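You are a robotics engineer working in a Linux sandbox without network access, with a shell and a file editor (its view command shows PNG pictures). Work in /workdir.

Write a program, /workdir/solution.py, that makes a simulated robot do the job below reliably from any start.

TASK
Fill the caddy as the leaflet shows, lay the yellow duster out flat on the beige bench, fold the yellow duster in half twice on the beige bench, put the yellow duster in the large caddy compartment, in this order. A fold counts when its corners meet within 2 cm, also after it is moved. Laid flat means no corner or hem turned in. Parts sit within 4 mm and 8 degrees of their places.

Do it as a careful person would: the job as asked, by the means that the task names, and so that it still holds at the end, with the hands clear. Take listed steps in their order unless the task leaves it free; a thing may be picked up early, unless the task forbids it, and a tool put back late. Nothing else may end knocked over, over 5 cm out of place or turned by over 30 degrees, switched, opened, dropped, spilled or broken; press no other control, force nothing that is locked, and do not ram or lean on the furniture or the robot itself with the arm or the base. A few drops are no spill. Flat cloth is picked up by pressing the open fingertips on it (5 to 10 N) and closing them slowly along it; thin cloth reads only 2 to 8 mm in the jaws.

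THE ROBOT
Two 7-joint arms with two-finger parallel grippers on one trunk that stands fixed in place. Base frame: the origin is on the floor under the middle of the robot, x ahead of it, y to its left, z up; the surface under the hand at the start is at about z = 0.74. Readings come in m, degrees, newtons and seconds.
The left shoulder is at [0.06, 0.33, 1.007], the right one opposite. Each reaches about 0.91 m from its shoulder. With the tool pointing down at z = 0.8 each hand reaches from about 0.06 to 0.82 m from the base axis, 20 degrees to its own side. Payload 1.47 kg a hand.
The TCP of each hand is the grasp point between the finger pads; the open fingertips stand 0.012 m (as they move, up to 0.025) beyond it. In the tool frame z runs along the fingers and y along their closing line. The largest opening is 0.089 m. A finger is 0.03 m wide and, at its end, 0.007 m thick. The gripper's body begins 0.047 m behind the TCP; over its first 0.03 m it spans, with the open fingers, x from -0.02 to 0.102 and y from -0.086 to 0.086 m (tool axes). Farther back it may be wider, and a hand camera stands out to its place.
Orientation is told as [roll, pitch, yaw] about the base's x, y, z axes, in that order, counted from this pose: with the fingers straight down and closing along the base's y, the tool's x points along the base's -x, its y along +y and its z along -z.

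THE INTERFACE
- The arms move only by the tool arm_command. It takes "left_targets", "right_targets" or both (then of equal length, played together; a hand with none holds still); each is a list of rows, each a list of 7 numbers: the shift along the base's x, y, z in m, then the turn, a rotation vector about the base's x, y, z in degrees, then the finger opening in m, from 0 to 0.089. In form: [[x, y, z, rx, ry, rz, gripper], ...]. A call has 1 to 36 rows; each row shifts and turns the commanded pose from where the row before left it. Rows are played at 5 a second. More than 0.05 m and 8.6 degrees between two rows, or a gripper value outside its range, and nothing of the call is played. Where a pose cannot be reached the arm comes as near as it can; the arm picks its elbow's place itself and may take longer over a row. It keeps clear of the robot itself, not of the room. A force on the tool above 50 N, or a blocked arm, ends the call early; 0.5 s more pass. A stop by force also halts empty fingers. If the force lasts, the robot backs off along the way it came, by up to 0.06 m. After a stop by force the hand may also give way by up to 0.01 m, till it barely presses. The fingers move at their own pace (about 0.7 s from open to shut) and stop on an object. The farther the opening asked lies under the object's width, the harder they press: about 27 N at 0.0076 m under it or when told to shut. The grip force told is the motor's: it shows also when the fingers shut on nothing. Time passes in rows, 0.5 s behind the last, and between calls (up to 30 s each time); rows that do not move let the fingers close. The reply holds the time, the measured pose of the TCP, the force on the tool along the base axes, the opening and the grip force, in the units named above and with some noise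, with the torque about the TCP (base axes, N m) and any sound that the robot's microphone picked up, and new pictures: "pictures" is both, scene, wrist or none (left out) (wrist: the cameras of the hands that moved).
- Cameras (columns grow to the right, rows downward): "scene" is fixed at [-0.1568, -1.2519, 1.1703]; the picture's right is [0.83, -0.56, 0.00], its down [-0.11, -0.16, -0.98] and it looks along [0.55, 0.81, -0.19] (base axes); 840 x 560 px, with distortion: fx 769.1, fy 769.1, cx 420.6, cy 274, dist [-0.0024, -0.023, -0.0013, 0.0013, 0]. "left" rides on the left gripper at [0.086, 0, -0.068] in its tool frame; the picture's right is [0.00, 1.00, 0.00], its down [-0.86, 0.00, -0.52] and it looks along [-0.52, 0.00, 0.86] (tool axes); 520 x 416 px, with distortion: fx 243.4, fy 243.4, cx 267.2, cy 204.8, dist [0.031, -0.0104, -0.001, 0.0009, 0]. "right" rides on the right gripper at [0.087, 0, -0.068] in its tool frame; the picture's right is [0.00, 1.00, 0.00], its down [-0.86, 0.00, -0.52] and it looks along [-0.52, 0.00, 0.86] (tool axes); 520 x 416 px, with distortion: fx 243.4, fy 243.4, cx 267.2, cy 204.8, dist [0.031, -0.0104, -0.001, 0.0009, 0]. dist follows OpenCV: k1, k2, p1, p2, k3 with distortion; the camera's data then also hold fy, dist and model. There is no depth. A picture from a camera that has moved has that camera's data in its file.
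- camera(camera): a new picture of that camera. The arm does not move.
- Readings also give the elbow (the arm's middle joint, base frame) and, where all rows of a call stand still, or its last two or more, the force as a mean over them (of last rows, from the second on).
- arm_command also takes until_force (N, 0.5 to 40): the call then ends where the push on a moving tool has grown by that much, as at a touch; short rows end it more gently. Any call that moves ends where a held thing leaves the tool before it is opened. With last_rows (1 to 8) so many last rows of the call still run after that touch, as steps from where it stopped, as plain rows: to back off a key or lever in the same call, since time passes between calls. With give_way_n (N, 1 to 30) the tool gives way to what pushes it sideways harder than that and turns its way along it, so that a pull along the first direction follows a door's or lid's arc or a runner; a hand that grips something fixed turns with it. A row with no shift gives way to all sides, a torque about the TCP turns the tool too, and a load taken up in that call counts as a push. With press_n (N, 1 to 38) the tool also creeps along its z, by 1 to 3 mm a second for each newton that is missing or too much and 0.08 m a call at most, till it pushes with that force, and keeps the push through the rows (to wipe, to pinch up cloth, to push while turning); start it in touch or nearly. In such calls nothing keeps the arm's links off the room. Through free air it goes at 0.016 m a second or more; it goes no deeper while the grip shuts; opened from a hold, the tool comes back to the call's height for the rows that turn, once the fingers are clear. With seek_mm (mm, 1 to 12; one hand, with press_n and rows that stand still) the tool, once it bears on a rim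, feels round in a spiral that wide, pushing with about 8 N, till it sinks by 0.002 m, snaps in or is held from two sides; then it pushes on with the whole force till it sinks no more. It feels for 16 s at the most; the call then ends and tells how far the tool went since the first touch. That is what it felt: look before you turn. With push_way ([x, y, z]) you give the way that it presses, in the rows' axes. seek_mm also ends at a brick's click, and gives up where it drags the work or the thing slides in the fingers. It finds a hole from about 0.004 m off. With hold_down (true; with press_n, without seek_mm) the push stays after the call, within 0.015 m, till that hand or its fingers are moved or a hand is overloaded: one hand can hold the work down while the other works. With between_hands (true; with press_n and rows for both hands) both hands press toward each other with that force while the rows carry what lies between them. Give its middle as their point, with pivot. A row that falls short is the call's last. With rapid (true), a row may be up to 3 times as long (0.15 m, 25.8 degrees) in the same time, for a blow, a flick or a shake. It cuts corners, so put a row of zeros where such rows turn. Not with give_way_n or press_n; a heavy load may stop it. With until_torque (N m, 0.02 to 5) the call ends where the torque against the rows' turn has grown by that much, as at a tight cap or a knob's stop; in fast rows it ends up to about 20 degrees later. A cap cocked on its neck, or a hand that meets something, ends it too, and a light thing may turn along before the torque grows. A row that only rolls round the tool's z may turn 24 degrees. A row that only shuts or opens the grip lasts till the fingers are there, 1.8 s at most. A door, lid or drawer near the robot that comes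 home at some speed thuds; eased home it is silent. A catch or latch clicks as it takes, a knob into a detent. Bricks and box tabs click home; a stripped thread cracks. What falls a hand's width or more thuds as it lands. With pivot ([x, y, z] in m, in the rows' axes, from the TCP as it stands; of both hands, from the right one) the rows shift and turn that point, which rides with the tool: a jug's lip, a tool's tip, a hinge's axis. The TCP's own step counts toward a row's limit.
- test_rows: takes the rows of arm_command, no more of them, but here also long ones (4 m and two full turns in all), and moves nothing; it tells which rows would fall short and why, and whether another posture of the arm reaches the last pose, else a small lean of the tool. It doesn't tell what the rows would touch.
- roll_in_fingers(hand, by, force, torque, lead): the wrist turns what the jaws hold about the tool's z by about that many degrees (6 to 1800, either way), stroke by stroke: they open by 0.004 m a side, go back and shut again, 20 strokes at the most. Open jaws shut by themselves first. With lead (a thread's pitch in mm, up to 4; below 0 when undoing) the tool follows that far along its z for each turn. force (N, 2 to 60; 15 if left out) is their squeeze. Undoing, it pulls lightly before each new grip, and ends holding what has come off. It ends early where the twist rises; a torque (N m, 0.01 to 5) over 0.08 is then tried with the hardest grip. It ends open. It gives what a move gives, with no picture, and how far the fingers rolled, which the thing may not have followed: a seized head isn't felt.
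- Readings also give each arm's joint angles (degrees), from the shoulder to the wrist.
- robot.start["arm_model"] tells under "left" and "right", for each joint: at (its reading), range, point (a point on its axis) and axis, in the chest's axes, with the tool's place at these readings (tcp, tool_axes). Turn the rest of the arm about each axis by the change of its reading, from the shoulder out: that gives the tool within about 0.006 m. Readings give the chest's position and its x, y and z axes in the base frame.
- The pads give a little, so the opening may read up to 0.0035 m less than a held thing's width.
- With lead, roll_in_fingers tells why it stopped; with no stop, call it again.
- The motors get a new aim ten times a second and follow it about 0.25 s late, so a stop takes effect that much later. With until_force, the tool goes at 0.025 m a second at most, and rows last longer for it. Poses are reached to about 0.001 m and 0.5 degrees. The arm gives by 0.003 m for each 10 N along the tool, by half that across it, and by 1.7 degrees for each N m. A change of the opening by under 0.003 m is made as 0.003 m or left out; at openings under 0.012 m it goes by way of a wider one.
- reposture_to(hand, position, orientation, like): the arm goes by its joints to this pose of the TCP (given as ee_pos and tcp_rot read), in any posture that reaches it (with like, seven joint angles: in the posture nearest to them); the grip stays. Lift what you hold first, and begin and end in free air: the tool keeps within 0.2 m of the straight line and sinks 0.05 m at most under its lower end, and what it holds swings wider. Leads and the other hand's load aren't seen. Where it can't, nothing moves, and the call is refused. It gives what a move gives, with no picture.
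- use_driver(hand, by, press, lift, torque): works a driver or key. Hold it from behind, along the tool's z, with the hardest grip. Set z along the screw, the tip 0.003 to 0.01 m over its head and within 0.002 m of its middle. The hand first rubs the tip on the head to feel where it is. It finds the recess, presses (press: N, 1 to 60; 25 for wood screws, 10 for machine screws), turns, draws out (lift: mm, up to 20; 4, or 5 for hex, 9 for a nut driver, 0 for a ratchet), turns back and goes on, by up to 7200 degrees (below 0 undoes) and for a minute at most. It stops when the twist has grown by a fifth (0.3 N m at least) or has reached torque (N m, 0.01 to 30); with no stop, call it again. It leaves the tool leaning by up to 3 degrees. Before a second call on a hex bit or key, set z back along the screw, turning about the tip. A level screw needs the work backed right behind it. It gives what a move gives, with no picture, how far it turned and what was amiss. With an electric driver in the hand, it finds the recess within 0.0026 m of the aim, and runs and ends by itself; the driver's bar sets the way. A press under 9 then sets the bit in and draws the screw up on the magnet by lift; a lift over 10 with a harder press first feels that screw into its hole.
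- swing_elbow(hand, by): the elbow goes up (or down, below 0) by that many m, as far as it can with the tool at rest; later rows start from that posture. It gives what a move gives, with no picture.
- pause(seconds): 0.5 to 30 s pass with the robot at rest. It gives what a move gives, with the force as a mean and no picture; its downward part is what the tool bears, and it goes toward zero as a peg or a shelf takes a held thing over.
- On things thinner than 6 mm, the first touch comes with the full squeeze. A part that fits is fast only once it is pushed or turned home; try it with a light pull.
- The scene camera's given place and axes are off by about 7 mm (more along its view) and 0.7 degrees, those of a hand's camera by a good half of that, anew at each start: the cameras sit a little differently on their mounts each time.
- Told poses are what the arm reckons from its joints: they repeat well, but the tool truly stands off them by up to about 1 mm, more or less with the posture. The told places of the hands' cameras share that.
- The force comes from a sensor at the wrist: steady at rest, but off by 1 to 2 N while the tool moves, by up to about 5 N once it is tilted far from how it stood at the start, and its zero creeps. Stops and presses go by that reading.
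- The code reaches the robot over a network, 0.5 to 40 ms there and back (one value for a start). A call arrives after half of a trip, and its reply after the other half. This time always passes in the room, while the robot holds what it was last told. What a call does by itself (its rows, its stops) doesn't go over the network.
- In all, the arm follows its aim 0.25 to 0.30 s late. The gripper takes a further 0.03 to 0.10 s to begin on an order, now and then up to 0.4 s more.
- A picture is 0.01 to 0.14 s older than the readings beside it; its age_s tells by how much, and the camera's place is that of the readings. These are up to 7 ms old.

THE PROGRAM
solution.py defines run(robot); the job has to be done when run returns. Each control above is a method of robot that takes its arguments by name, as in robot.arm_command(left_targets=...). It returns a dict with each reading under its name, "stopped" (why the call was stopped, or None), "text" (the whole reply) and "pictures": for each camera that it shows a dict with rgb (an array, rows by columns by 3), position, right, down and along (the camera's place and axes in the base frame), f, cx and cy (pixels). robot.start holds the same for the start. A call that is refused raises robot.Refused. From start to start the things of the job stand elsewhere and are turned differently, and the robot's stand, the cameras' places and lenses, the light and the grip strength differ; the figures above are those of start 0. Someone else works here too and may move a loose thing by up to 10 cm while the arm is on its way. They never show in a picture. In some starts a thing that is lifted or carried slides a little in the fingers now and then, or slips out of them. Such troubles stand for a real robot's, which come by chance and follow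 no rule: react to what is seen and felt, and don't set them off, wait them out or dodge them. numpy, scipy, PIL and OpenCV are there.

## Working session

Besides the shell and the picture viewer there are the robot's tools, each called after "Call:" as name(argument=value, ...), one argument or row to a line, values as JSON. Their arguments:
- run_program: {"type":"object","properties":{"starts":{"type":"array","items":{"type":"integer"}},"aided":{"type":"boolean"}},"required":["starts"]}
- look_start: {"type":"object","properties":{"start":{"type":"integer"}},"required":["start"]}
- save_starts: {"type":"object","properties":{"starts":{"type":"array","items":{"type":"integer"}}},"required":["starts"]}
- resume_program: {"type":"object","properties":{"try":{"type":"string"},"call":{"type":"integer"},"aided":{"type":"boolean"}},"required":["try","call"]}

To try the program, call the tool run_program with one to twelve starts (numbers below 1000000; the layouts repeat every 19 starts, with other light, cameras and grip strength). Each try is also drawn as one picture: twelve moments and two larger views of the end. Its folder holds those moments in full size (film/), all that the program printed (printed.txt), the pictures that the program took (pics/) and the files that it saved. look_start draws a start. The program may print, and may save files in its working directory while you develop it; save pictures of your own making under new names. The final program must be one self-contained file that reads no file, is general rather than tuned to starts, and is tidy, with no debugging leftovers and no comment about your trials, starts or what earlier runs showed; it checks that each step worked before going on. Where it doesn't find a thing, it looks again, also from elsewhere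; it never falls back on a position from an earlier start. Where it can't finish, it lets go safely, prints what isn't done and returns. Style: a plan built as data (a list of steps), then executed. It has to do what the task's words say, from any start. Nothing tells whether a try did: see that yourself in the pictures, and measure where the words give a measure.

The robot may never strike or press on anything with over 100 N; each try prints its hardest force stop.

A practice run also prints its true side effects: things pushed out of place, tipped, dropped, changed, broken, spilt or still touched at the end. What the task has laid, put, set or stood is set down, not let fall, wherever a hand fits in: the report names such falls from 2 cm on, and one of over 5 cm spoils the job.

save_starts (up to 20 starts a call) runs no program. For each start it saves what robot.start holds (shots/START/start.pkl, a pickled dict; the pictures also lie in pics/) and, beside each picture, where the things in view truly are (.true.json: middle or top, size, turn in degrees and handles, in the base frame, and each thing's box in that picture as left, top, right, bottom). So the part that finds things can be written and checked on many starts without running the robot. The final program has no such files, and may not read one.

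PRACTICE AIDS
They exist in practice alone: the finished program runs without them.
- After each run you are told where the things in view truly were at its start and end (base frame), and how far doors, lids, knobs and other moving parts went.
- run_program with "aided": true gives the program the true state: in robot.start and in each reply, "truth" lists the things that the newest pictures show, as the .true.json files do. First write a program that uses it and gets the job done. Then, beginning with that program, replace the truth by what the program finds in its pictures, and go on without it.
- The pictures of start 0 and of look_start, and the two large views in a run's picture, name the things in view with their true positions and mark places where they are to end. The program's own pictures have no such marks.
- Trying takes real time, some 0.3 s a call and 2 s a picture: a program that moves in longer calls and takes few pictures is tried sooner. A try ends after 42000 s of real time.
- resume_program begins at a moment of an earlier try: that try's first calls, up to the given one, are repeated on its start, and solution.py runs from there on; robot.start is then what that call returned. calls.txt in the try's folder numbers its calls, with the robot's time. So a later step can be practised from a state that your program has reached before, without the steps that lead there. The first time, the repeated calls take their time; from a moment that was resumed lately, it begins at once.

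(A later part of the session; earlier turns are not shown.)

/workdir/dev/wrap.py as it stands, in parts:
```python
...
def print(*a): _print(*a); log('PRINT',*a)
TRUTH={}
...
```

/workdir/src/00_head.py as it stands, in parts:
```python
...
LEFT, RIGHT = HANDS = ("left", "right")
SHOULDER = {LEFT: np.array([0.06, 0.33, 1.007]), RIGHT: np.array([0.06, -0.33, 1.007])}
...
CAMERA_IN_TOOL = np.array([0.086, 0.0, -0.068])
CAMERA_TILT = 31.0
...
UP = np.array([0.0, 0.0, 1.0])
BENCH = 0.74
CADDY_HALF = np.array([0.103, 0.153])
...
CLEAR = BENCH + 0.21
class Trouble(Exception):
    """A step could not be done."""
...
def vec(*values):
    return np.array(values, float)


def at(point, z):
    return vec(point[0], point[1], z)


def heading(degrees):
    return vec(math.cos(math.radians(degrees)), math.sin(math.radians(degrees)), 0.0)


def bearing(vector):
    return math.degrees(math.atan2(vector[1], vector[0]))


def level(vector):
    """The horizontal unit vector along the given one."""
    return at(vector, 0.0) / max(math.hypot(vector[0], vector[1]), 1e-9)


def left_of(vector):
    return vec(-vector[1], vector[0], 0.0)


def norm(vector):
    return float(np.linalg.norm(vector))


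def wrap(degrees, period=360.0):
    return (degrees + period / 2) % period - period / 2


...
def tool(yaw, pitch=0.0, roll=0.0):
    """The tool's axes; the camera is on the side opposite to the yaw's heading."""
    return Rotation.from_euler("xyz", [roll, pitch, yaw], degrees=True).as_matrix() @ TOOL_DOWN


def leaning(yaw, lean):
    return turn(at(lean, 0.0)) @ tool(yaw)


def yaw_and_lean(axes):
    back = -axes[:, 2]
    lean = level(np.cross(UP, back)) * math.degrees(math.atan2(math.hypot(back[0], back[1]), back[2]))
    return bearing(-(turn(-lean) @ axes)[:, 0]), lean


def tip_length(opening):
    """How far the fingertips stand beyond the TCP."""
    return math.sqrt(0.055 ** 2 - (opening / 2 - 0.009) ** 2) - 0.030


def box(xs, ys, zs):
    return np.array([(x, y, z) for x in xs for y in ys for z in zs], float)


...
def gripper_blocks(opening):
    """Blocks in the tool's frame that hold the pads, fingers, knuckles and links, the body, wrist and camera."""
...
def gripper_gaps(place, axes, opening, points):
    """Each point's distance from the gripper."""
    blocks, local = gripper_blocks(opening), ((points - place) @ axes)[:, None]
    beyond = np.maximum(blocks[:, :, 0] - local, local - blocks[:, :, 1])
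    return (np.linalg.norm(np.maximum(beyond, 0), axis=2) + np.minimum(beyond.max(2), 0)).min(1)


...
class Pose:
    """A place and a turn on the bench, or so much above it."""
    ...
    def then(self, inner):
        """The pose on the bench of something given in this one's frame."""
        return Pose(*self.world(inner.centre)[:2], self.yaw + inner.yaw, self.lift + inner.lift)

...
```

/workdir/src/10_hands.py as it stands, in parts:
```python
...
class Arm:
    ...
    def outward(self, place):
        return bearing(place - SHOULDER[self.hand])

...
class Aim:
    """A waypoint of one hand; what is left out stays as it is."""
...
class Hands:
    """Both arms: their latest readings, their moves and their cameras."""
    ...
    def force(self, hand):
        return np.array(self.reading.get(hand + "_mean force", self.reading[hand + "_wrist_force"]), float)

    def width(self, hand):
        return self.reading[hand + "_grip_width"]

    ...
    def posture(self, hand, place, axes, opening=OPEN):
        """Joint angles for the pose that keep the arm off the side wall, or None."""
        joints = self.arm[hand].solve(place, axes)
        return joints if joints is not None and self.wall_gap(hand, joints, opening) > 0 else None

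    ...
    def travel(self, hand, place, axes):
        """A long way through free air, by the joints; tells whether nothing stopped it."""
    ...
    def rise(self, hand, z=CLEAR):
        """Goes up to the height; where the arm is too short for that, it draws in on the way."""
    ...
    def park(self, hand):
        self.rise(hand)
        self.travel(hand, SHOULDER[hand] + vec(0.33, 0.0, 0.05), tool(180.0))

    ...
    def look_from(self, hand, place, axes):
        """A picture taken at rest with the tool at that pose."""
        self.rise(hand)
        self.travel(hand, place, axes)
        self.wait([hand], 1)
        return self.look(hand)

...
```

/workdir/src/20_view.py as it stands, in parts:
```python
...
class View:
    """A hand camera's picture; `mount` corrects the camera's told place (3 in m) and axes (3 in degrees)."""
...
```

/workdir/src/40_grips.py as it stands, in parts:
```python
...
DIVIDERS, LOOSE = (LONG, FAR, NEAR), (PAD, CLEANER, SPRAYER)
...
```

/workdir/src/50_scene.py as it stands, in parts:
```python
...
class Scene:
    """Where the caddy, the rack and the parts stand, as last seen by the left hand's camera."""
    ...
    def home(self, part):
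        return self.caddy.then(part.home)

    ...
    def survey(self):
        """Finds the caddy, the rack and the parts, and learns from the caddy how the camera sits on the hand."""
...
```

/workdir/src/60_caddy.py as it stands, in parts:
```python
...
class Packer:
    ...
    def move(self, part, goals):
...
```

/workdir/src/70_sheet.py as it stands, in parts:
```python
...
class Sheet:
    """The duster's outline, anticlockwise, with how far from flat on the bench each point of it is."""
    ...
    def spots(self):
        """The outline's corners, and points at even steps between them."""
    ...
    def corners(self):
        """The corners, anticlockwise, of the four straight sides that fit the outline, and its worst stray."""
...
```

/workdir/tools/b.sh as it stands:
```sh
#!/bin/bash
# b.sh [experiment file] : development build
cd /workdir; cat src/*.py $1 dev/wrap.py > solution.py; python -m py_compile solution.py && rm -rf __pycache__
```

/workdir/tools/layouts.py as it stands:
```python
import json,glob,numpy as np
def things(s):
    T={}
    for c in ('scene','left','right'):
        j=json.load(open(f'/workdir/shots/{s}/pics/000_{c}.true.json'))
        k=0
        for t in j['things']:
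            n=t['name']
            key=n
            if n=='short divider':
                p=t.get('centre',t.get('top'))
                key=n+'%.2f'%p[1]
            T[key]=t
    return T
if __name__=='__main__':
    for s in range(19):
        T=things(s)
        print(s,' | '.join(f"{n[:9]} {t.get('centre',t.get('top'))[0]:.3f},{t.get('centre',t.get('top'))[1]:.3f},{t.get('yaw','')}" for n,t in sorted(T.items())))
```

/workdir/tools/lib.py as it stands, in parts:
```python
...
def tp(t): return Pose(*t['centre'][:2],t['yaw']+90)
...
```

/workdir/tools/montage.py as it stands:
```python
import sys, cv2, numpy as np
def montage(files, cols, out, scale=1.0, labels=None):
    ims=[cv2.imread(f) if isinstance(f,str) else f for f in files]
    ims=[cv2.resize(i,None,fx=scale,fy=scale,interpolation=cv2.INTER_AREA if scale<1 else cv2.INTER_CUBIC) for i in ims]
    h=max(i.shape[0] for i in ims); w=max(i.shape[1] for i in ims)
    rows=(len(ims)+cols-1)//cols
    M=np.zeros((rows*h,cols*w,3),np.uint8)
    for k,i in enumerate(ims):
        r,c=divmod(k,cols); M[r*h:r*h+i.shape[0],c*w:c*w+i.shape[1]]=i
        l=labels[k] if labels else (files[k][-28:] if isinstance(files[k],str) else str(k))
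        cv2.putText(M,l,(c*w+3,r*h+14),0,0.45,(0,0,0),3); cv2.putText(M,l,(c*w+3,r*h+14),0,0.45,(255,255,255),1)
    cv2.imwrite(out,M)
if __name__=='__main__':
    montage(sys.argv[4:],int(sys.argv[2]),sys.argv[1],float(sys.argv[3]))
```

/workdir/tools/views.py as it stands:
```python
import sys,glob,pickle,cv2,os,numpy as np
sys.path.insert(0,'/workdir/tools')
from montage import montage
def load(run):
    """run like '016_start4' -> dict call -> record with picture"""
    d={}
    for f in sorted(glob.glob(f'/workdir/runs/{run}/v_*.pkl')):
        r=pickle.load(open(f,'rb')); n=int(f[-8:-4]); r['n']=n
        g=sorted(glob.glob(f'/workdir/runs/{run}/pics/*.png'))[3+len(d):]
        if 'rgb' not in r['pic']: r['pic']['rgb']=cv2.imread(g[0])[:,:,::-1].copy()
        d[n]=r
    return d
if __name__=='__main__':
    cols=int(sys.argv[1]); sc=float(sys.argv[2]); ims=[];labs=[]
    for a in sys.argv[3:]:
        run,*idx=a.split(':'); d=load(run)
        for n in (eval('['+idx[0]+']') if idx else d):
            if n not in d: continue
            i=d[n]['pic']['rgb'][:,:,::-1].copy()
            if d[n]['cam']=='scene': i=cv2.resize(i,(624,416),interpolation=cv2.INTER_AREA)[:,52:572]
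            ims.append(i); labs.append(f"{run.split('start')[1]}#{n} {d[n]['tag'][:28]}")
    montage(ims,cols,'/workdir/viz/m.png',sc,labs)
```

View /workdir/viz/m.png

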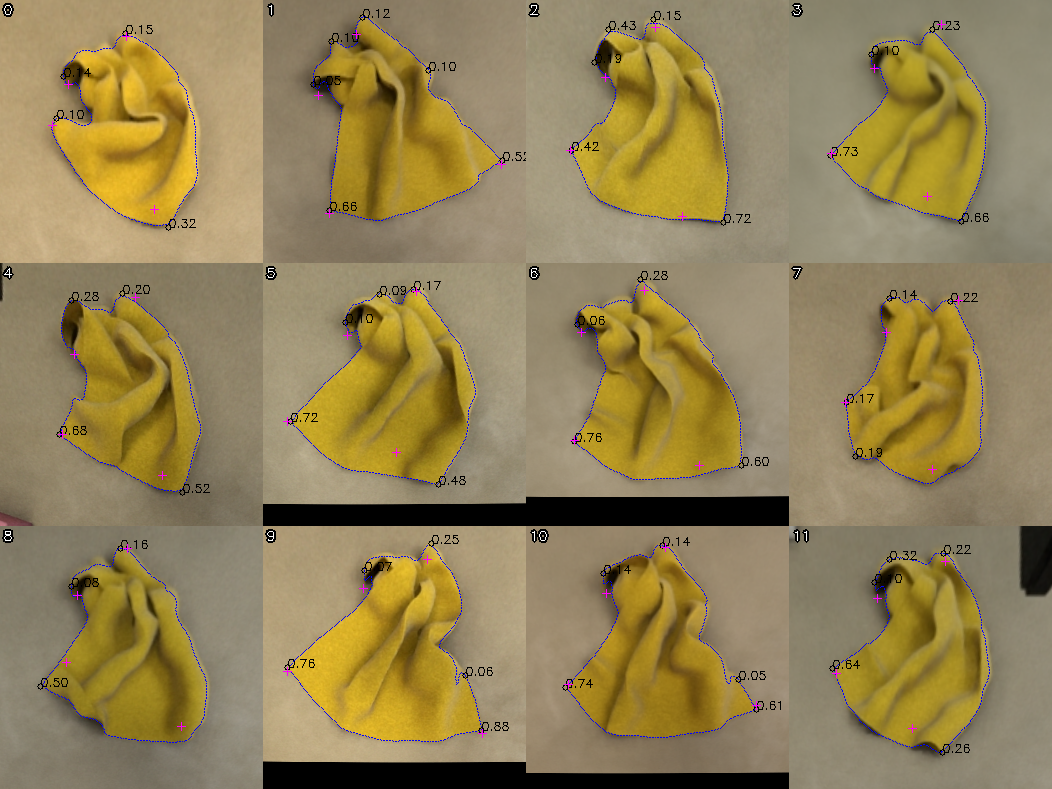

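```bash
cd /workdir && cat > src/80_duster.py <<'E'


# ---------------------------------------------------------------- handling the duster

PINCH = 0.05
HANGING = 0.268


@dataclass
class Pinch:
    """Where a hand takes the duster, and the tool's yaw: the pleat runs along it."""
    point: np.ndarray
    yaw: float


class Folder:
    """Spreads, folds and stows the duster."""

    def __init__(self, hands, scene):
        self.hands = hands
        self.scene = scene
        self.sheet = None
        self.centre = None

    def work_spot(self):
        return vec(max(self.scene.edge + 0.19, 0.54), min(self.scene.caddy.y - CADDY_HALF[1] - 0.265, 0.0), BENCH)

    def see(self):
        """Finds the duster's outline, from above and from two sides."""
        hands = self.hands
        hands.rise(LEFT)
        hands.park(RIGHT)
        centre = self.work_spot() if self.centre is None else self.centre
        for attempt in range(4):
            views = [hands.look_from(LEFT, *self.viewpoint(centre, 180, 0))]
            sheet = Sheet(views, centre)
            if sheet.area < 0.004:
                centre = self.work_spot() + vec(0, 0.25, 0) * (-1) ** attempt
                continue
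            centre = at(sheet.centre, BENCH)
            views += [hands.look_from(LEFT, *self.viewpoint(centre, yaw, 32)) for yaw in (90, 215, 335)]
            self.sheet, self.centre = Sheet(views, centre), centre
            log('SEE',round(self.sheet.area/0.09,3),self.sheet.whole,round(self.sheet.corners()[1],4),tcloth())
            if self.sheet.whole:
                return self.sheet
        raise Trouble("the duster was not found")

    def viewpoint(self, target, yaw, slant):
        """The reachable pose nearest to one that looks at the target along that heading and slant."""
        options = []
        for change, less, nearer in product((0, 20, -20), (0, 8, 16, 24), (0, 0.05, 0.1, 0.15, 0.25)):
            eye = target + 0.4 * UP - heading(yaw + change) * (0.4 * math.tan(math.radians(slant - less)) - 0.06)
            axes = tool(yaw + change, min(max(CAMERA_TILT - slant + less, 0), 40))
            place = eye - axes @ CAMERA_IN_TOOL + nearer * level(SHOULDER[LEFT] - eye)
            options.append((abs(change) / 40 + less / 8 + nearer / 0.04, place, axes))
        for _, place, axes in sorted(options, key=lambda option: option[0]):
            if self.hands.posture(LEFT, place, axes) is not None:
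                return place, axes
        raise Trouble("the duster lies out of sight")

    def fingertips(self, hand, tip, yaw, opening=0.0, most=32):
        """The aim that puts the fingertips there, leaning no more than reach needs; or None."""
        for lean in range(0, most + 1, 4):
            axes = leaning(yaw, -left_of(level(tip - SHOULDER[hand])) * lean)
            place = tip - axes[:, 2] * tip_length(opening)
            if self.hands.posture(hand, place, axes, opening) is not None:
                return Aim(place, axes)
        return None

    def aims(self, stages, opening=0.0, most=32):
        """Each hand's aims through the stages, given as fingertips and yaws; None if any is out of reach or unsafe."""
        paths, obstacles = {hand: [] for hand in stages[0]}, self.scene.obstacles()
        for stage in stages:
            for hand, pinch in stage.items():
                aim = self.fingertips(hand, pinch.point, pinch.yaw, opening, most)
                if aim is None or gripper_gaps(aim.place, aim.axes, opening, obstacles).min() < 0.008:
                    return None
                paths[hand].append(aim)
            if len(stage) == 2:
                left, right = (paths[hand][-1] for hand in HANDS)
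                points = np.concatenate([box(*block) for block in gripper_blocks(opening)])
                if min(gripper_gaps(one.place, one.axes, opening, points @ other.axes.T + other.place).min()
                       for one, other in ((left, right), (right, left))) < 0.004:
                    return None
        return paths

    def swing(self, start, end, count=6):
        """Stages from one to the other, rising first; a pair of hands turns about its middle."""
        stages = []
        for share in np.linspace(0, 1, count + 1)[1:]:
            stage, late = {}, share ** 1.5
            middles = [np.mean([pinch.point for pinch in ends.values()], 0) for ends in (start, end)]
            for hand in start:
                arms = start[hand].point - middles[0], end[hand].point - middles[1]
                angle = bearing(arms[0]) + late * wrap(bearing(arms[1]) - bearing(arms[0]))
                point = middles[0] + (middles[1] - middles[0]) * vec(late, late, share ** 0.7)
                stage[hand] = Pinch(point + heading(angle) * (norm(arms[0]) + late * (norm(arms[1]) - norm(arms[0]))),
                                    start[hand].yaw + late * (end[hand].yaw - start[hand].yaw))
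            stages.append(stage)
        return stages

    def laying(self, end, direction, length, drag):
        """Stages that lay down cloth hanging that far, with a drag along the direction, up to the end."""
        curve = [(length + drag + 0.02, length + 0.02), (length + drag, length + 0.005),
                 (length + drag - 0.02, length - 0.012), (length - 0.02, length - 0.022),
                 (0.15 * length, 0.17 * length), (0.0, 0.004)]
        return [{hand: Pinch(at(pinch.point - direction * back, BENCH + 0.001 + height), pinch.yaw)
                 for hand, pinch in end.items()} for back, height in curve]

    def pinch(self, pinches, opening=PINCH):
        """Takes the duster at those places; tells whether each hand holds it."""
        hands = self.hands
        low = {hand: Aim(at(pinch.point, BENCH + 0.0045 + tip_length(opening)), tool(pinch.yaw))
               for hand, pinch in pinches.items()}
        middle = np.mean([pinch.point for pinch in pinches.values()], 0)
        for hand, aim in low.items():
            apart = level(aim.place - middle) * max(0.12 - norm((aim.place - middle)[:2]), 0)
            standby = self.fingertips(hand, at(aim.place + apart, CLEAR - 0.02), pinches[hand].yaw)
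            hands.rise(hand)
            hands.travel(hand, standby.place, standby.axes)
        hands.move({hand: [Aim(aim.place + UP * 0.07, aim.axes, opening), aim] for hand, aim in low.items()}, step=0.03)
        hands.move({hand: [Aim()] * 3 + [Aim(opening=0.0)] * 3 for hand in pinches}, press_n=7)
        log('PINCH',[hands.width(h) for h in pinches])
        return self.holds(pinches)

    def holds(self, hands):
        return all(self.hands.width(hand) > 0.0012 for hand in hands)

    def release(self, hands, opening):
        self.hands.move({hand: [Aim(opening=opening)] * 3 + [Aim(self.hands.aim[hand].place + UP * 0.06)]
                         for hand in hands}, step=0.03)

    def stretch(self):
        """Moves the hands apart until the cloth between them is taut; tells how far apart they are then."""
        hands = self.hands
        left, right = (hands.aim[hand].place for hand in HANDS)
        way = level(left - right)
        more = way * (0.36 - norm(left - right)) / 2
        hands.move({LEFT: [Aim(left + more)], RIGHT: [Aim(right - more)]}, step=0.002, until_force=2.5)
        hands.move({hand: [Aim(hands.aim[hand].place - side * 0.002 * way), Aim(), Aim()]
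                    for hand, side in zip(HANDS, (1, -1))})
        log('STRETCH',round(norm(hands.place(LEFT) - hands.place(RIGHT)),4),hands.force(LEFT),hands.force(RIGHT))
        return norm(hands.place(LEFT) - hands.place(RIGHT))

    def pairs(self, sheet):
        """Pairs of spots, the second anticlockwise of the first, with the likeliest ends of one hem first."""
        options = []
        for first, second in product(sheet.spots(), repeat=2):
            between, apart = sheet.stretch(first.index, second.index), norm(second.point - first.point)
            if 0.13 < apart < 0.315 and len(between) * STRIDE < 0.33:
                flat = np.mean(sheet.raised[between] < 0.004)
                options.append((first.merit + second.merit + 0.3 * flat + apart, first, second))
        return [option[1:] for option in sorted(options, key=lambda option: -option[0])]

    def hem_pinch(self, spot, hem, side):
        """The pinch beside a spot; the hem leads to the other hand, the side away from it."""
        inward = level(left_of(hem) * np.sign(np.cross(hem, side)[2] or 1)) if spot.merit else -self.sheet.outward[spot.index]
        point = spot.point + 0.021 * inward + 0.018 * hem * bool(spot.merit)
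        if spot.merit:
            point = point + hem * 0.021 * np.clip((hem @ side) / max(inward @ side, 0.3), -0.5, 1.0)
        return Pinch(at(point, BENCH), bearing(hem))

    def opening_out(self, pinches, turns, apart, extra):
        """The stages that lift the duster, and those that lay it out on the work spot, for hands that far apart."""
        end = self.work_spot() + vec(HANGING - SIDE / 2 + extra, 0, 0)
        end = {hand: Pinch(end + vec(0, side * apart / 2, 0), pinches[hand].yaw + turns[hand])
               for hand, side in zip(HANDS, (1, -1))}
        laying = self.laying(end, heading(0), HANGING + extra, 0.06)
        return self.swing(pinches, laying[0]), laying[1:]

    def open_out(self, sheet):
        """Takes the duster by two places on its outline, stretches it in the air and lays it down again."""
        hands = self.hands
        for first, second in self.pairs(sheet)[:150]:
            ends = self.hem_pinch(first, first.after, first.before), self.hem_pinch(second, second.before, second.after)
            for (left, right), flips in product((ends, ends[::-1]), product((0, 180), repeat=2)):
                axis, apart = bearing(left.point - right.point), norm(left.point - right.point)
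                pinches = {hand: Pinch(one.point, one.yaw + flip) for hand, one, flip in zip(HANDS, (left, right), flips)}
                turns = {LEFT: wrap(90 - axis) + wrap(axis + 180 - left.yaw), RIGHT: wrap(90 - axis) + wrap(axis - right.yaw)}
                extra = 0.0 if min(first.merit, second.merit) > 0.5 else 0.06
                if abs(wrap(90 - axis)) > 110 or not self.aims([pinches], PINCH, 0):
                    continue
                lift = self.aims(self.opening_out(pinches, turns, apart, extra)[0])
                if lift and self.aims(self.opening_out(pinches, turns, HANGING, extra)[1]):
                    break
            else:
                continue
            log('PAIR',round(first.merit,2),round(second.merit,2),round(apart,3),round(axis),flips,extra,pinches,tnear(first.point),tnear(second.point))
            if self.pinch(pinches) and hands.move(lift):
                apart = self.stretch()
            if hands.place(LEFT)[2] > BENCH + 0.06:
                laying = self.aims(self.opening_out(pinches, turns, apart, extra)[1])
                log('LAY',laying and [round(norm(yaw_and_lean(a.axes)[1])) for h in HANDS for a in laying[h]])
                hands.move(laying, step=0.02)
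            self.release(HANDS, PINCH)
            self.centre = None
            return
        raise Trouble("the duster cannot be reached")
E
cat >> dev/wrap.py <<'E'
def tcloth():
    t=TRUTH.get('yellow duster')
    if not t: return ''
    C=np.array(t['own_corners']); g=[round(norm(C[i]-C[j])*1000) for i,j in ((0,1),(1,2),(2,3),(3,0),(0,2),(1,3))]
    return f"open {t['lies_open']} top {t['top_z']} gaps {g} at {np.round(C.mean(0)[:2],3)} z {[int(z*1000-741) for z in C[:,2]]}"
def tnear(p):
    t=TRUTH.get('yellow duster')
    if not t: return ''
    d=np.linalg.norm((np.array(t['own_corners'])-p)[:,:2],axis=1); return f"c{d.argmin()}:{d.min()*1000:.0f}"
Pinch.__repr__=lambda p:f"({p.point[0]:.3f},{p.point[1]:.3f},{wrap(p.yaw):.0f})"
E
cat > dev/e.py <<'E'
def run(robot):
    H=Hands(robot); S=Scene(H); F=Folder(H,S)
    H.park(RIGHT)
    S.survey(); S.edge=S.rack.x-0.1315
    try:
        for k in range(4):
            sh=F.see()
            F.open_out(sh)
        F.see()
    except Trouble as e: print('TROUBLE',e); return
E
cat > /tmp/c4.py <<'E'
exec(open('/workdir/tools/lib.py').read())
import time
def log(*a): print('   ',*a)
tnear=lambda p:''
Pinch.__repr__=lambda p:f"({p.point[0]:.3f},{p.point[1]:.3f},{wrap(p.yaw):.0f})"
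class Stop(Exception): pass
def stop(*a,**k): raise Stop
class R: pass
for s in range(19):
    d=pickle.load(open(f'shots/{s}/start.pkl','rb')); T=layout(s); t=T['yellow duster']
    p=d['pictures']['right']
    if 'rgb' not in p: p['rgb']=cv2.imread(f'shots/{s}/pics/000_right.png')[:,:,::-1].copy()
    r=R(); r.start=d; H=Hands(r); S=Scene(H); F=Folder(H,S)
    S.caddy=tp(T['caddy']); S.rack=tp(T['long divider']).then(Pose(0.0175,0,0)); H.wall=S.rack.y+0.28; S.edge=S.rack.x-0.1315
    for q in LOOSE: S.where[q]=S.home(q)
    v=View(p,np.zeros(6),[]); t0=time.time()
    F.sheet=sh=Sheet([v],t['centre']); F.pinch=stop
    try: F.open_out(sh)
    except Stop: pass
    except Trouble as e: print(s,e)
    t1=time.time()
    vp=[F.viewpoint(F.work_spot(),y,sl) for y,sl in ((180,0),(90,32),(215,32),(335,32))]
    print(s,round(t1-t0,1),round(time.time()-t1,1),[np.round((pl+ax@CAMERA_IN_TOOL-F.work_spot())[:2],2).tolist() for pl,ax in vp])
E
python /tmp/c4.py
```

```text
    PAIR 0.32 0.15 0.214 -168 (180, 0) 0.06 {'left': (0.491,-0.207,151), 'right': (0.700,-0.164,-116)}  
0 0.2 0.1 [[-0.06, 0.0], [0.02, -0.05], [0.02, 0.2], [-0.17, 0.08]]
    PAIR 0.66 0.52 0.183 107 (0, 0) 0.0 {'left': (0.383,-0.016,-103), 'right': (0.436,-0.190,122)}  
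1 0.1 0.0 [[-0.06, 0.0], [-0.06, -0.18], [0.16, 0.11], [-0.19, 0.02]]
    PAIR 0.42 0.72 0.174 66 (0, 0) 0.06 {'left': (0.591,0.126,-155), 'right': (0.522,-0.033,84)}  
2 0.1 0.0 [[-0.06, 0.0], [0.0, -0.12], [0.11, 0.16], [-0.19, 0.02]]
    PAIR 0.73 0.66 0.15 65 (0, 0) 0.0 {'left': (0.433,0.167,-138), 'right': (0.370,0.031,77)}  
3 0.1 0.0 [[-0.06, 0.0], [-0.06, -0.18], [0.16, 0.11], [-0.19, 0.02]]
    PAIR 0.68 0.52 0.139 64 (0, 0) 0.0 {'left': (0.499,0.038,-125), 'right': (0.438,-0.087,80)}  
4 0.1 0.0 [[-0.06, 0.0], [0.0, -0.12], [0.11, 0.16], [-0.17, 0.08]]
    PAIR 0.27 0.46 0.152 51 (0, 0) 0.06 {'left': (0.636,0.081,-176), 'right': (0.541,-0.037,82)}  
5 0.2 0.1 [[-0.06, 0.0], [-0.1, -0.14], [0.06, 0.17], [-0.19, 0.02]]
    PAIR 0.72 0.48 0.171 69 (180, 0) 0.06 {'left': (0.432,-0.001,43), 'right': (0.370,-0.161,77)}  
6 0.3 0.1 [[-0.06, 0.0], [0.0, -0.05], [0.06, 0.18], [-0.17, 0.08]]
    PAIR 0.76 0.6 0.176 83 (0, 0) 0.0 {'left': (0.495,-0.047,-128), 'right': (0.474,-0.222,100)}  
7 0.1 0.0 [[-0.06, 0.0], [0.0, -0.12], [0.11, 0.16], [-0.19, 0.02]]
    PAIR 0.08 0.0 0.154 35 (0, 0) 0.06 {'left': (0.698,0.059,-173), 'right': (0.572,-0.030,56)}  
8 1.1 0.1 [[-0.06, 0.0], [-0.1, -0.14], [0.06, 0.17], [-0.19, 0.02]]
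    PAIR 0.14 0.19 0.176 -14 (0, 180) 0.06 {'left': (0.599,-0.043,172), 'right': (0.429,0.001,-164)}  
9 0.3 0.0 [[-0.06, 0.0], [0.0, -0.12], [0.11, 0.16], [-0.17, 0.08]]
    PAIR 0.47 0.37 0.163 60 (0, 0) 0.06 {'left': (0.641,0.064,-149), 'right': (0.559,-0.077,88)}  
10 0.2 0.1 [[-0.06, 0.0], [-0.1, -0.14], [0.06, 0.17], [-0.19, 0.02]]
    PAIR 0.5 0.0 0.167 81 (0, 0) 0.06 {'left': (0.470,0.032,-116), 'right': (0.445,-0.133,171)}  
11 0.2 0.0 [[-0.06, 0.0], [-0.06, -0.18], [0.16, 0.11], [-0.19, 0.02]]
    PAIR 0.36 0.14 0.161 75 (0, 0) 0.06 {'left': (0.584,0.002,-153), 'right': (0.543,-0.154,69)}  
12 0.1 0.0 [[-0.06, 0.0], [-0.1, -0.14], [0.11, 0.13], [-0.19, 0.02]]
    PAIR 0.59 0.51 0.171 60 (0, 0) 0.0 {'left': (0.425,0.135,-162), 'right': (0.340,-0.014,90)}  
13 0.1 0.0 [[-0.06, 0.0], [-0.06, -0.18], [0.16, 0.11], [-0.19, 0.02]]
    PAIR 0.76 0.88 0.214 72 (0, 0) 0.0 {'left': (0.448,0.132,-142), 'right': (0.383,-0.072,100)}  
14 0.1 0.0 [[-0.06, 0.0], [-0.06, -0.18], [0.16, 0.11], [-0.19, 0.02]]
    PAIR 0.74 0.61 0.195 85 (0, 0) 0.0 {'left': (0.431,0.056,-141), 'right': (0.413,-0.138,110)}  
15 0.1 0.0 [[-0.06, 0.0], [-0.06, -0.18], [0.16, 0.11], [-0.19, 0.02]]
    PAIR 0.39 0.45 0.165 60 (0, 0) 0.06 {'left': (0.437,0.156,-148), 'right': (0.353,0.014,87)}  
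16 0.1 0.0 [[-0.06, 0.0], [-0.06, -0.18], [0.16, 0.11], [-0.19, 0.02]]
17 the duster cannot be reached
17 14.4 0.0 [[-0.06, 0.0], [0.0, -0.12], [0.11, 0.16], [-0.19, 0.02]]
    PAIR 0.64 0.26 0.142 55 (0, 0) 0.06 {'left': (0.623,0.005,-157), 'right': (0.542,-0.111,71)}  
18 0.2 0.0 [[-0.06, 0.0], [0.0, -0.12], [0.11, 0.16], [-0.19, 0.02]]
```

```bash
cd /workdir && tools/b.sh dev/e.py && echo ok
```

```text
ok
```

Call:
run_program(
  starts=[1,3,5,7,11,15],
  aided=true,
)

```text
start 1: the program ran to its end; ended at 48 s after 38 calls; force stops 0; side effects: none; picture: runs/024_start1/film.png
truly, at the start (base frame, m): caddy middle [0.52, 0.41, 0.765], turned -90.0 degrees; long divider middle [0.344, 0.41, 0.765], turned -90.0 degrees; short divider middle [0.379, 0.476, 0.765], turned -90.0 degrees; short divider middle [0.379, 0.344, 0.765], turned -90.0 degrees; glass spray bottle middle [0.267, 0.348, 0.816], turned -33.0 degrees; cream cleaner bottle middle [0.355, 0.6, 0.811], turned -24.0 degrees; pink sponge middle [0.293, 0.475, 0.77], turned -78.0 degrees; yellow duster middle [0.482, -0.068, 0.754], its own corners [[0.515, 0.018, 0.741], [0.594, -0.031, 0.745], [0.425, -0.22, 0.741], [0.361, 0.004, 0.741]], 40% lying open; beige bench top [0.53, -0.28, 0.74], turned -90.0 degrees; large caddy compartment top [0.52, 0.464, 0.743], turned -90.0 degrees; leaflet middle [0.734, 0.41, 0.873], turned -90.0 degrees
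truly, at the end (base frame, m): caddy middle [0.52, 0.41, 0.765], turned -90.0 degrees; short divider middle [0.379, 0.344, 0.765], turned -90.0 degrees; glass spray bottle middle [0.267, 0.348, 0.816], turned -33.0 degrees; yellow duster middle [0.482, -0.068, 0.754], its own corners [[0.515, 0.018, 0.741], [0.594, -0.031, 0.745], [0.425, -0.22, 0.741], [0.361, 0.004, 0.741]], 40% lying open; beige bench top [0.53, -0.28, 0.74], turned -90.0 degrees; large caddy compartment top [0.52, 0.464, 0.743], turned -90.0 degrees
TROUBLE the duster cannot be reached

start 3: the program ran to its end; ended at 270 s after 133 calls; force stops 0; side effects: none; picture: runs/024_start3/film.png
truly, at the start (base frame, m): caddy middle [0.561, 0.49, 0.765], turned -89.0 degrees; long divider middle [0.394, 0.46, 0.765], turned -90.0 degrees; short divider middle [0.429, 0.526, 0.765], turned -90.0 degrees; short divider middle [0.429, 0.394, 0.765], turned -90.0 degrees; glass spray bottle middle [0.333, 0.311, 0.816], turned -95.0 degrees; cream cleaner bottle middle [0.339, 0.668, 0.811], turned 144.0 degrees; pink sponge middle [0.331, 0.466, 0.77], turned -115.0 degrees; yellow duster middle [0.487, 0.067, 0.755], its own corners [[0.545, 0.135, 0.741], [0.602, 0.048, 0.741], [0.378, 0.067, 0.741], [0.434, 0.191, 0.741]], 37% lying open; beige bench top [0.58, -0.23, 0.74], turned -90.0 degrees; large caddy compartment top [0.56, 0.544, 0.743], turned -89.0 degrees; leaflet middle [0.789, 0.489, 0.873], turned -88.0 degrees
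truly, at the end (base frame, m): caddy middle [0.561, 0.49, 0.765], turned -89.0 degrees; long divider middle [0.394, 0.46, 0.765], turned -90.0 degrees; short divider middle [0.429, 0.526, 0.765], turned -90.0 degrees; short divider middle [0.429, 0.394, 0.765], turned -90.0 degrees; glass spray bottle middle [0.333, 0.311, 0.816], turned -95.0 degrees; cream cleaner bottle middle [0.339, 0.668, 0.811], turned 144.0 degrees; pink sponge middle [0.331, 0.466, 0.77], turned -115.0 degrees; yellow duster middle [0.549, -0.003, 0.741], its own corners [[0.694, 0.154, 0.743], [0.696, -0.148, 0.755], [0.439, -0.158, 0.741], [0.428, 0.14, 0.741]], 95% lying open; beige bench top [0.58, -0.23, 0.74], turned -90.0 degrees; large caddy compartment top [0.56, 0.544, 0.743], turned -89.0 degrees

start 5: the program ran to its end; ended at 267 s after 133 calls; force stops 0; side effects: none; picture: runs/024_start5/film.png
truly, at the start (base frame, m): caddy middle [0.708, 0.44, 0.765], turned -89.0 degrees; long divider middle [0.544, 0.41, 0.765], turned -90.0 degrees; short divider middle [0.579, 0.476, 0.765], turned -90.0 degrees; short divider middle [0.579, 0.344, 0.765], turned -90.0 degrees; glass spray bottle middle [0.477, 0.217, 0.816], turned 55.0 degrees; cream cleaner bottle middle [0.463, 0.535, 0.811], turned -171.0 degrees; pink sponge middle [0.485, 0.324, 0.77], turned -73.0 degrees; yellow duster middle [0.657, -0.018, 0.756], its own corners [[0.739, 0.042, 0.741], [0.768, -0.059, 0.741], [0.52, -0.044, 0.741], [0.643, 0.101, 0.741]], 40% lying open; beige bench top [0.73, -0.28, 0.74], turned -90.0 degrees; large caddy compartment top [0.708, 0.494, 0.743], turned -89.0 degrees
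truly, at the end (base frame, m): caddy middle [0.708, 0.44, 0.765], turned -89.0 degrees; long divider middle [0.544, 0.41, 0.765], turned -90.0 degrees; short divider middle [0.579, 0.476, 0.765], turned -90.0 degrees; short divider middle [0.579, 0.344, 0.765], turned -90.0 degrees; glass spray bottle middle [0.477, 0.217, 0.816], turned 55.0 degrees; pink sponge middle [0.485, 0.324, 0.77], turned -73.0 degrees; yellow duster middle [0.7, 0.007, 0.742], its own corners [[0.785, 0.16, 0.75], [0.781, -0.136, 0.743], [0.563, -0.151, 0.741], [0.582, 0.137, 0.741]], 84% lying open; beige bench top [0.73, -0.28, 0.74], turned -90.0 degrees

start 7: the program ran to its end; ended at 272 s after 134 calls; force stops 0; side effects: none; picture: runs/024_start7/film.png
truly, at the start (base frame, m): caddy middle [0.65, 0.412, 0.765], turned -89.0 degrees; long divider middle [0.494, 0.36, 0.765], turned -90.0 degrees; short divider middle [0.529, 0.426, 0.765], turned -90.0 degrees; short divider middle [0.529, 0.294, 0.765], turned -90.0 degrees; glass spray bottle middle [0.388, 0.132, 0.816], turned 117.0 degrees; cream cleaner bottle middle [0.429, 0.312, 0.811], turned -50.0 degrees; pink sponge middle [0.425, 0.469, 0.77], turned -73.0 degrees; yellow duster middle [0.572, -0.124, 0.754], its own corners [[0.629, -0.032, 0.742], [0.684, -0.114, 0.741], [0.457, -0.185, 0.741], [0.489, -0.023, 0.741]], 42% lying open; beige bench top [0.68, -0.33, 0.74], turned -90.0 degrees; large caddy compartment top [0.649, 0.466, 0.743], turned -89.0 degrees
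truly, at the end (base frame, m): caddy middle [0.65, 0.412, 0.765], turned -89.0 degrees; long divider middle [0.494, 0.36, 0.765], turned -90.0 degrees; short divider middle [0.529, 0.426, 0.765], turned -90.0 degrees; short divider middle [0.529, 0.294, 0.765], turned -90.0 degrees; glass spray bottle middle [0.388, 0.132, 0.816], turned 117.0 degrees; cream cleaner bottle middle [0.429, 0.312, 0.811], turned -50.0 degrees; pink sponge middle [0.425, 0.469, 0.77], turned -73.0 degrees; yellow duster middle [0.677, 0.004, 0.745], its own corners [[0.742, -0.139, 0.747], [0.629, -0.112, 0.742], [0.534, 0.141, 0.752], [0.71, 0.111, 0.769]], 70% lying open; beige bench top [0.68, -0.33, 0.74], turned -90.0 degrees; large caddy compartment top [0.649, 0.466, 0.743], turned -89.0 degrees

start 11: the program ran to its end; ended at 271 s after 132 calls; force stops 0; side effects: none; picture: runs/024_start11/film.png
truly, at the start (base frame, m): caddy middle [0.62, 0.41, 0.765], turned -90.0 degrees; long divider middle [0.444, 0.41, 0.765], turned -90.0 degrees; short divider middle [0.479, 0.476, 0.765], turned -90.0 degrees; short divider middle [0.479, 0.344, 0.765], turned -90.0 degrees; glass spray bottle middle [0.387, 0.31, 0.816], turned -43.0 degrees; cream cleaner bottle middle [0.448, 0.591, 0.811], turned 69.0 degrees; pink sponge middle [0.396, 0.421, 0.77], turned -100.0 degrees; yellow duster middle [0.525, -0.057, 0.757], its own corners [[0.58, 0.013, 0.742], [0.641, -0.051, 0.743], [0.409, -0.121, 0.741], [0.492, 0.028, 0.752]], 37% lying open; beige bench top [0.63, -0.28, 0.74], turned -90.0 degrees; large caddy compartment top [0.62, 0.464, 0.743], turned -90.0 degrees; leaflet middle [0.834, 0.41, 0.873], turned -90.0 degrees
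truly, at the end (base frame, m): caddy middle [0.62, 0.41, 0.765], turned -90.0 degrees; long divider middle [0.444, 0.41, 0.765], turned -90.0 degrees; short divider middle [0.479, 0.476, 0.765], turned -90.0 degrees; short divider middle [0.479, 0.344, 0.765], turned -90.0 degrees; glass spray bottle middle [0.387, 0.31, 0.816], turned -43.0 degrees; cream cleaner bottle middle [0.448, 0.591, 0.811], turned 69.0 degrees; pink sponge middle [0.396, 0.421, 0.77], turned -100.0 degrees; yellow duster middle [0.55, -0.014, 0.741], its own corners [[0.409, -0.174, 0.741], [0.702, -0.151, 0.755], [0.696, 0.148, 0.747], [0.394, 0.126, 0.741]], 100% lying open; beige bench top [0.63, -0.28, 0.74], turned -90.0 degrees; large caddy compartment top [0.62, 0.464, 0.743], turned -90.0 degrees

start 15: the program ran to its end; ended at 272 s after 131 calls; force stops 0; side effects: none; picture: runs/024_start15/film.png
truly, at the start (base frame, m): caddy middle [0.62, 0.41, 0.765], turned -90.0 degrees; long divider middle [0.444, 0.41, 0.765], turned -90.0 degrees; short divider middle [0.479, 0.476, 0.765], turned -90.0 degrees; short divider middle [0.479, 0.344, 0.765], turned -90.0 degrees; glass spray bottle middle [0.393, 0.277, 0.816], turned 11.0 degrees; cream cleaner bottle middle [0.452, 0.6, 0.811], turned 1.0 degrees; pink sponge middle [0.375, 0.453, 0.77], turned 114.0 degrees; yellow duster middle [0.498, -0.036, 0.755], its own corners [[0.552, 0.029, 0.745], [0.612, -0.047, 0.741], [0.406, -0.166, 0.741], [0.433, 0.078, 0.741]], 38% lying open; beige bench top [0.63, -0.28, 0.74], turned -90.0 degrees; large caddy compartment top [0.62, 0.464, 0.743], turned -90.0 degrees
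truly, at the end (base frame, m): caddy middle [0.62, 0.41, 0.765], turned -90.0 degrees; long divider middle [0.444, 0.41, 0.765], turned -90.0 degrees; short divider middle [0.479, 0.344, 0.765], turned -90.0 degrees; glass spray bottle middle [0.393, 0.277, 0.816], turned 11.0 degrees; cream cleaner bottle middle [0.452, 0.6, 0.811], turned 1.0 degrees; yellow duster middle [0.554, -0.002, 0.741], its own corners [[0.412, 0.155, 0.741], [0.689, 0.116, 0.766], [0.697, -0.162, 0.744], [0.396, -0.142, 0.741]], 98% lying open; beige bench top [0.63, -0.28, 0.74], turned -90.0 degrees; large caddy compartment top [0.62, 0.464, 0.743], turned -90.0 degrees
```

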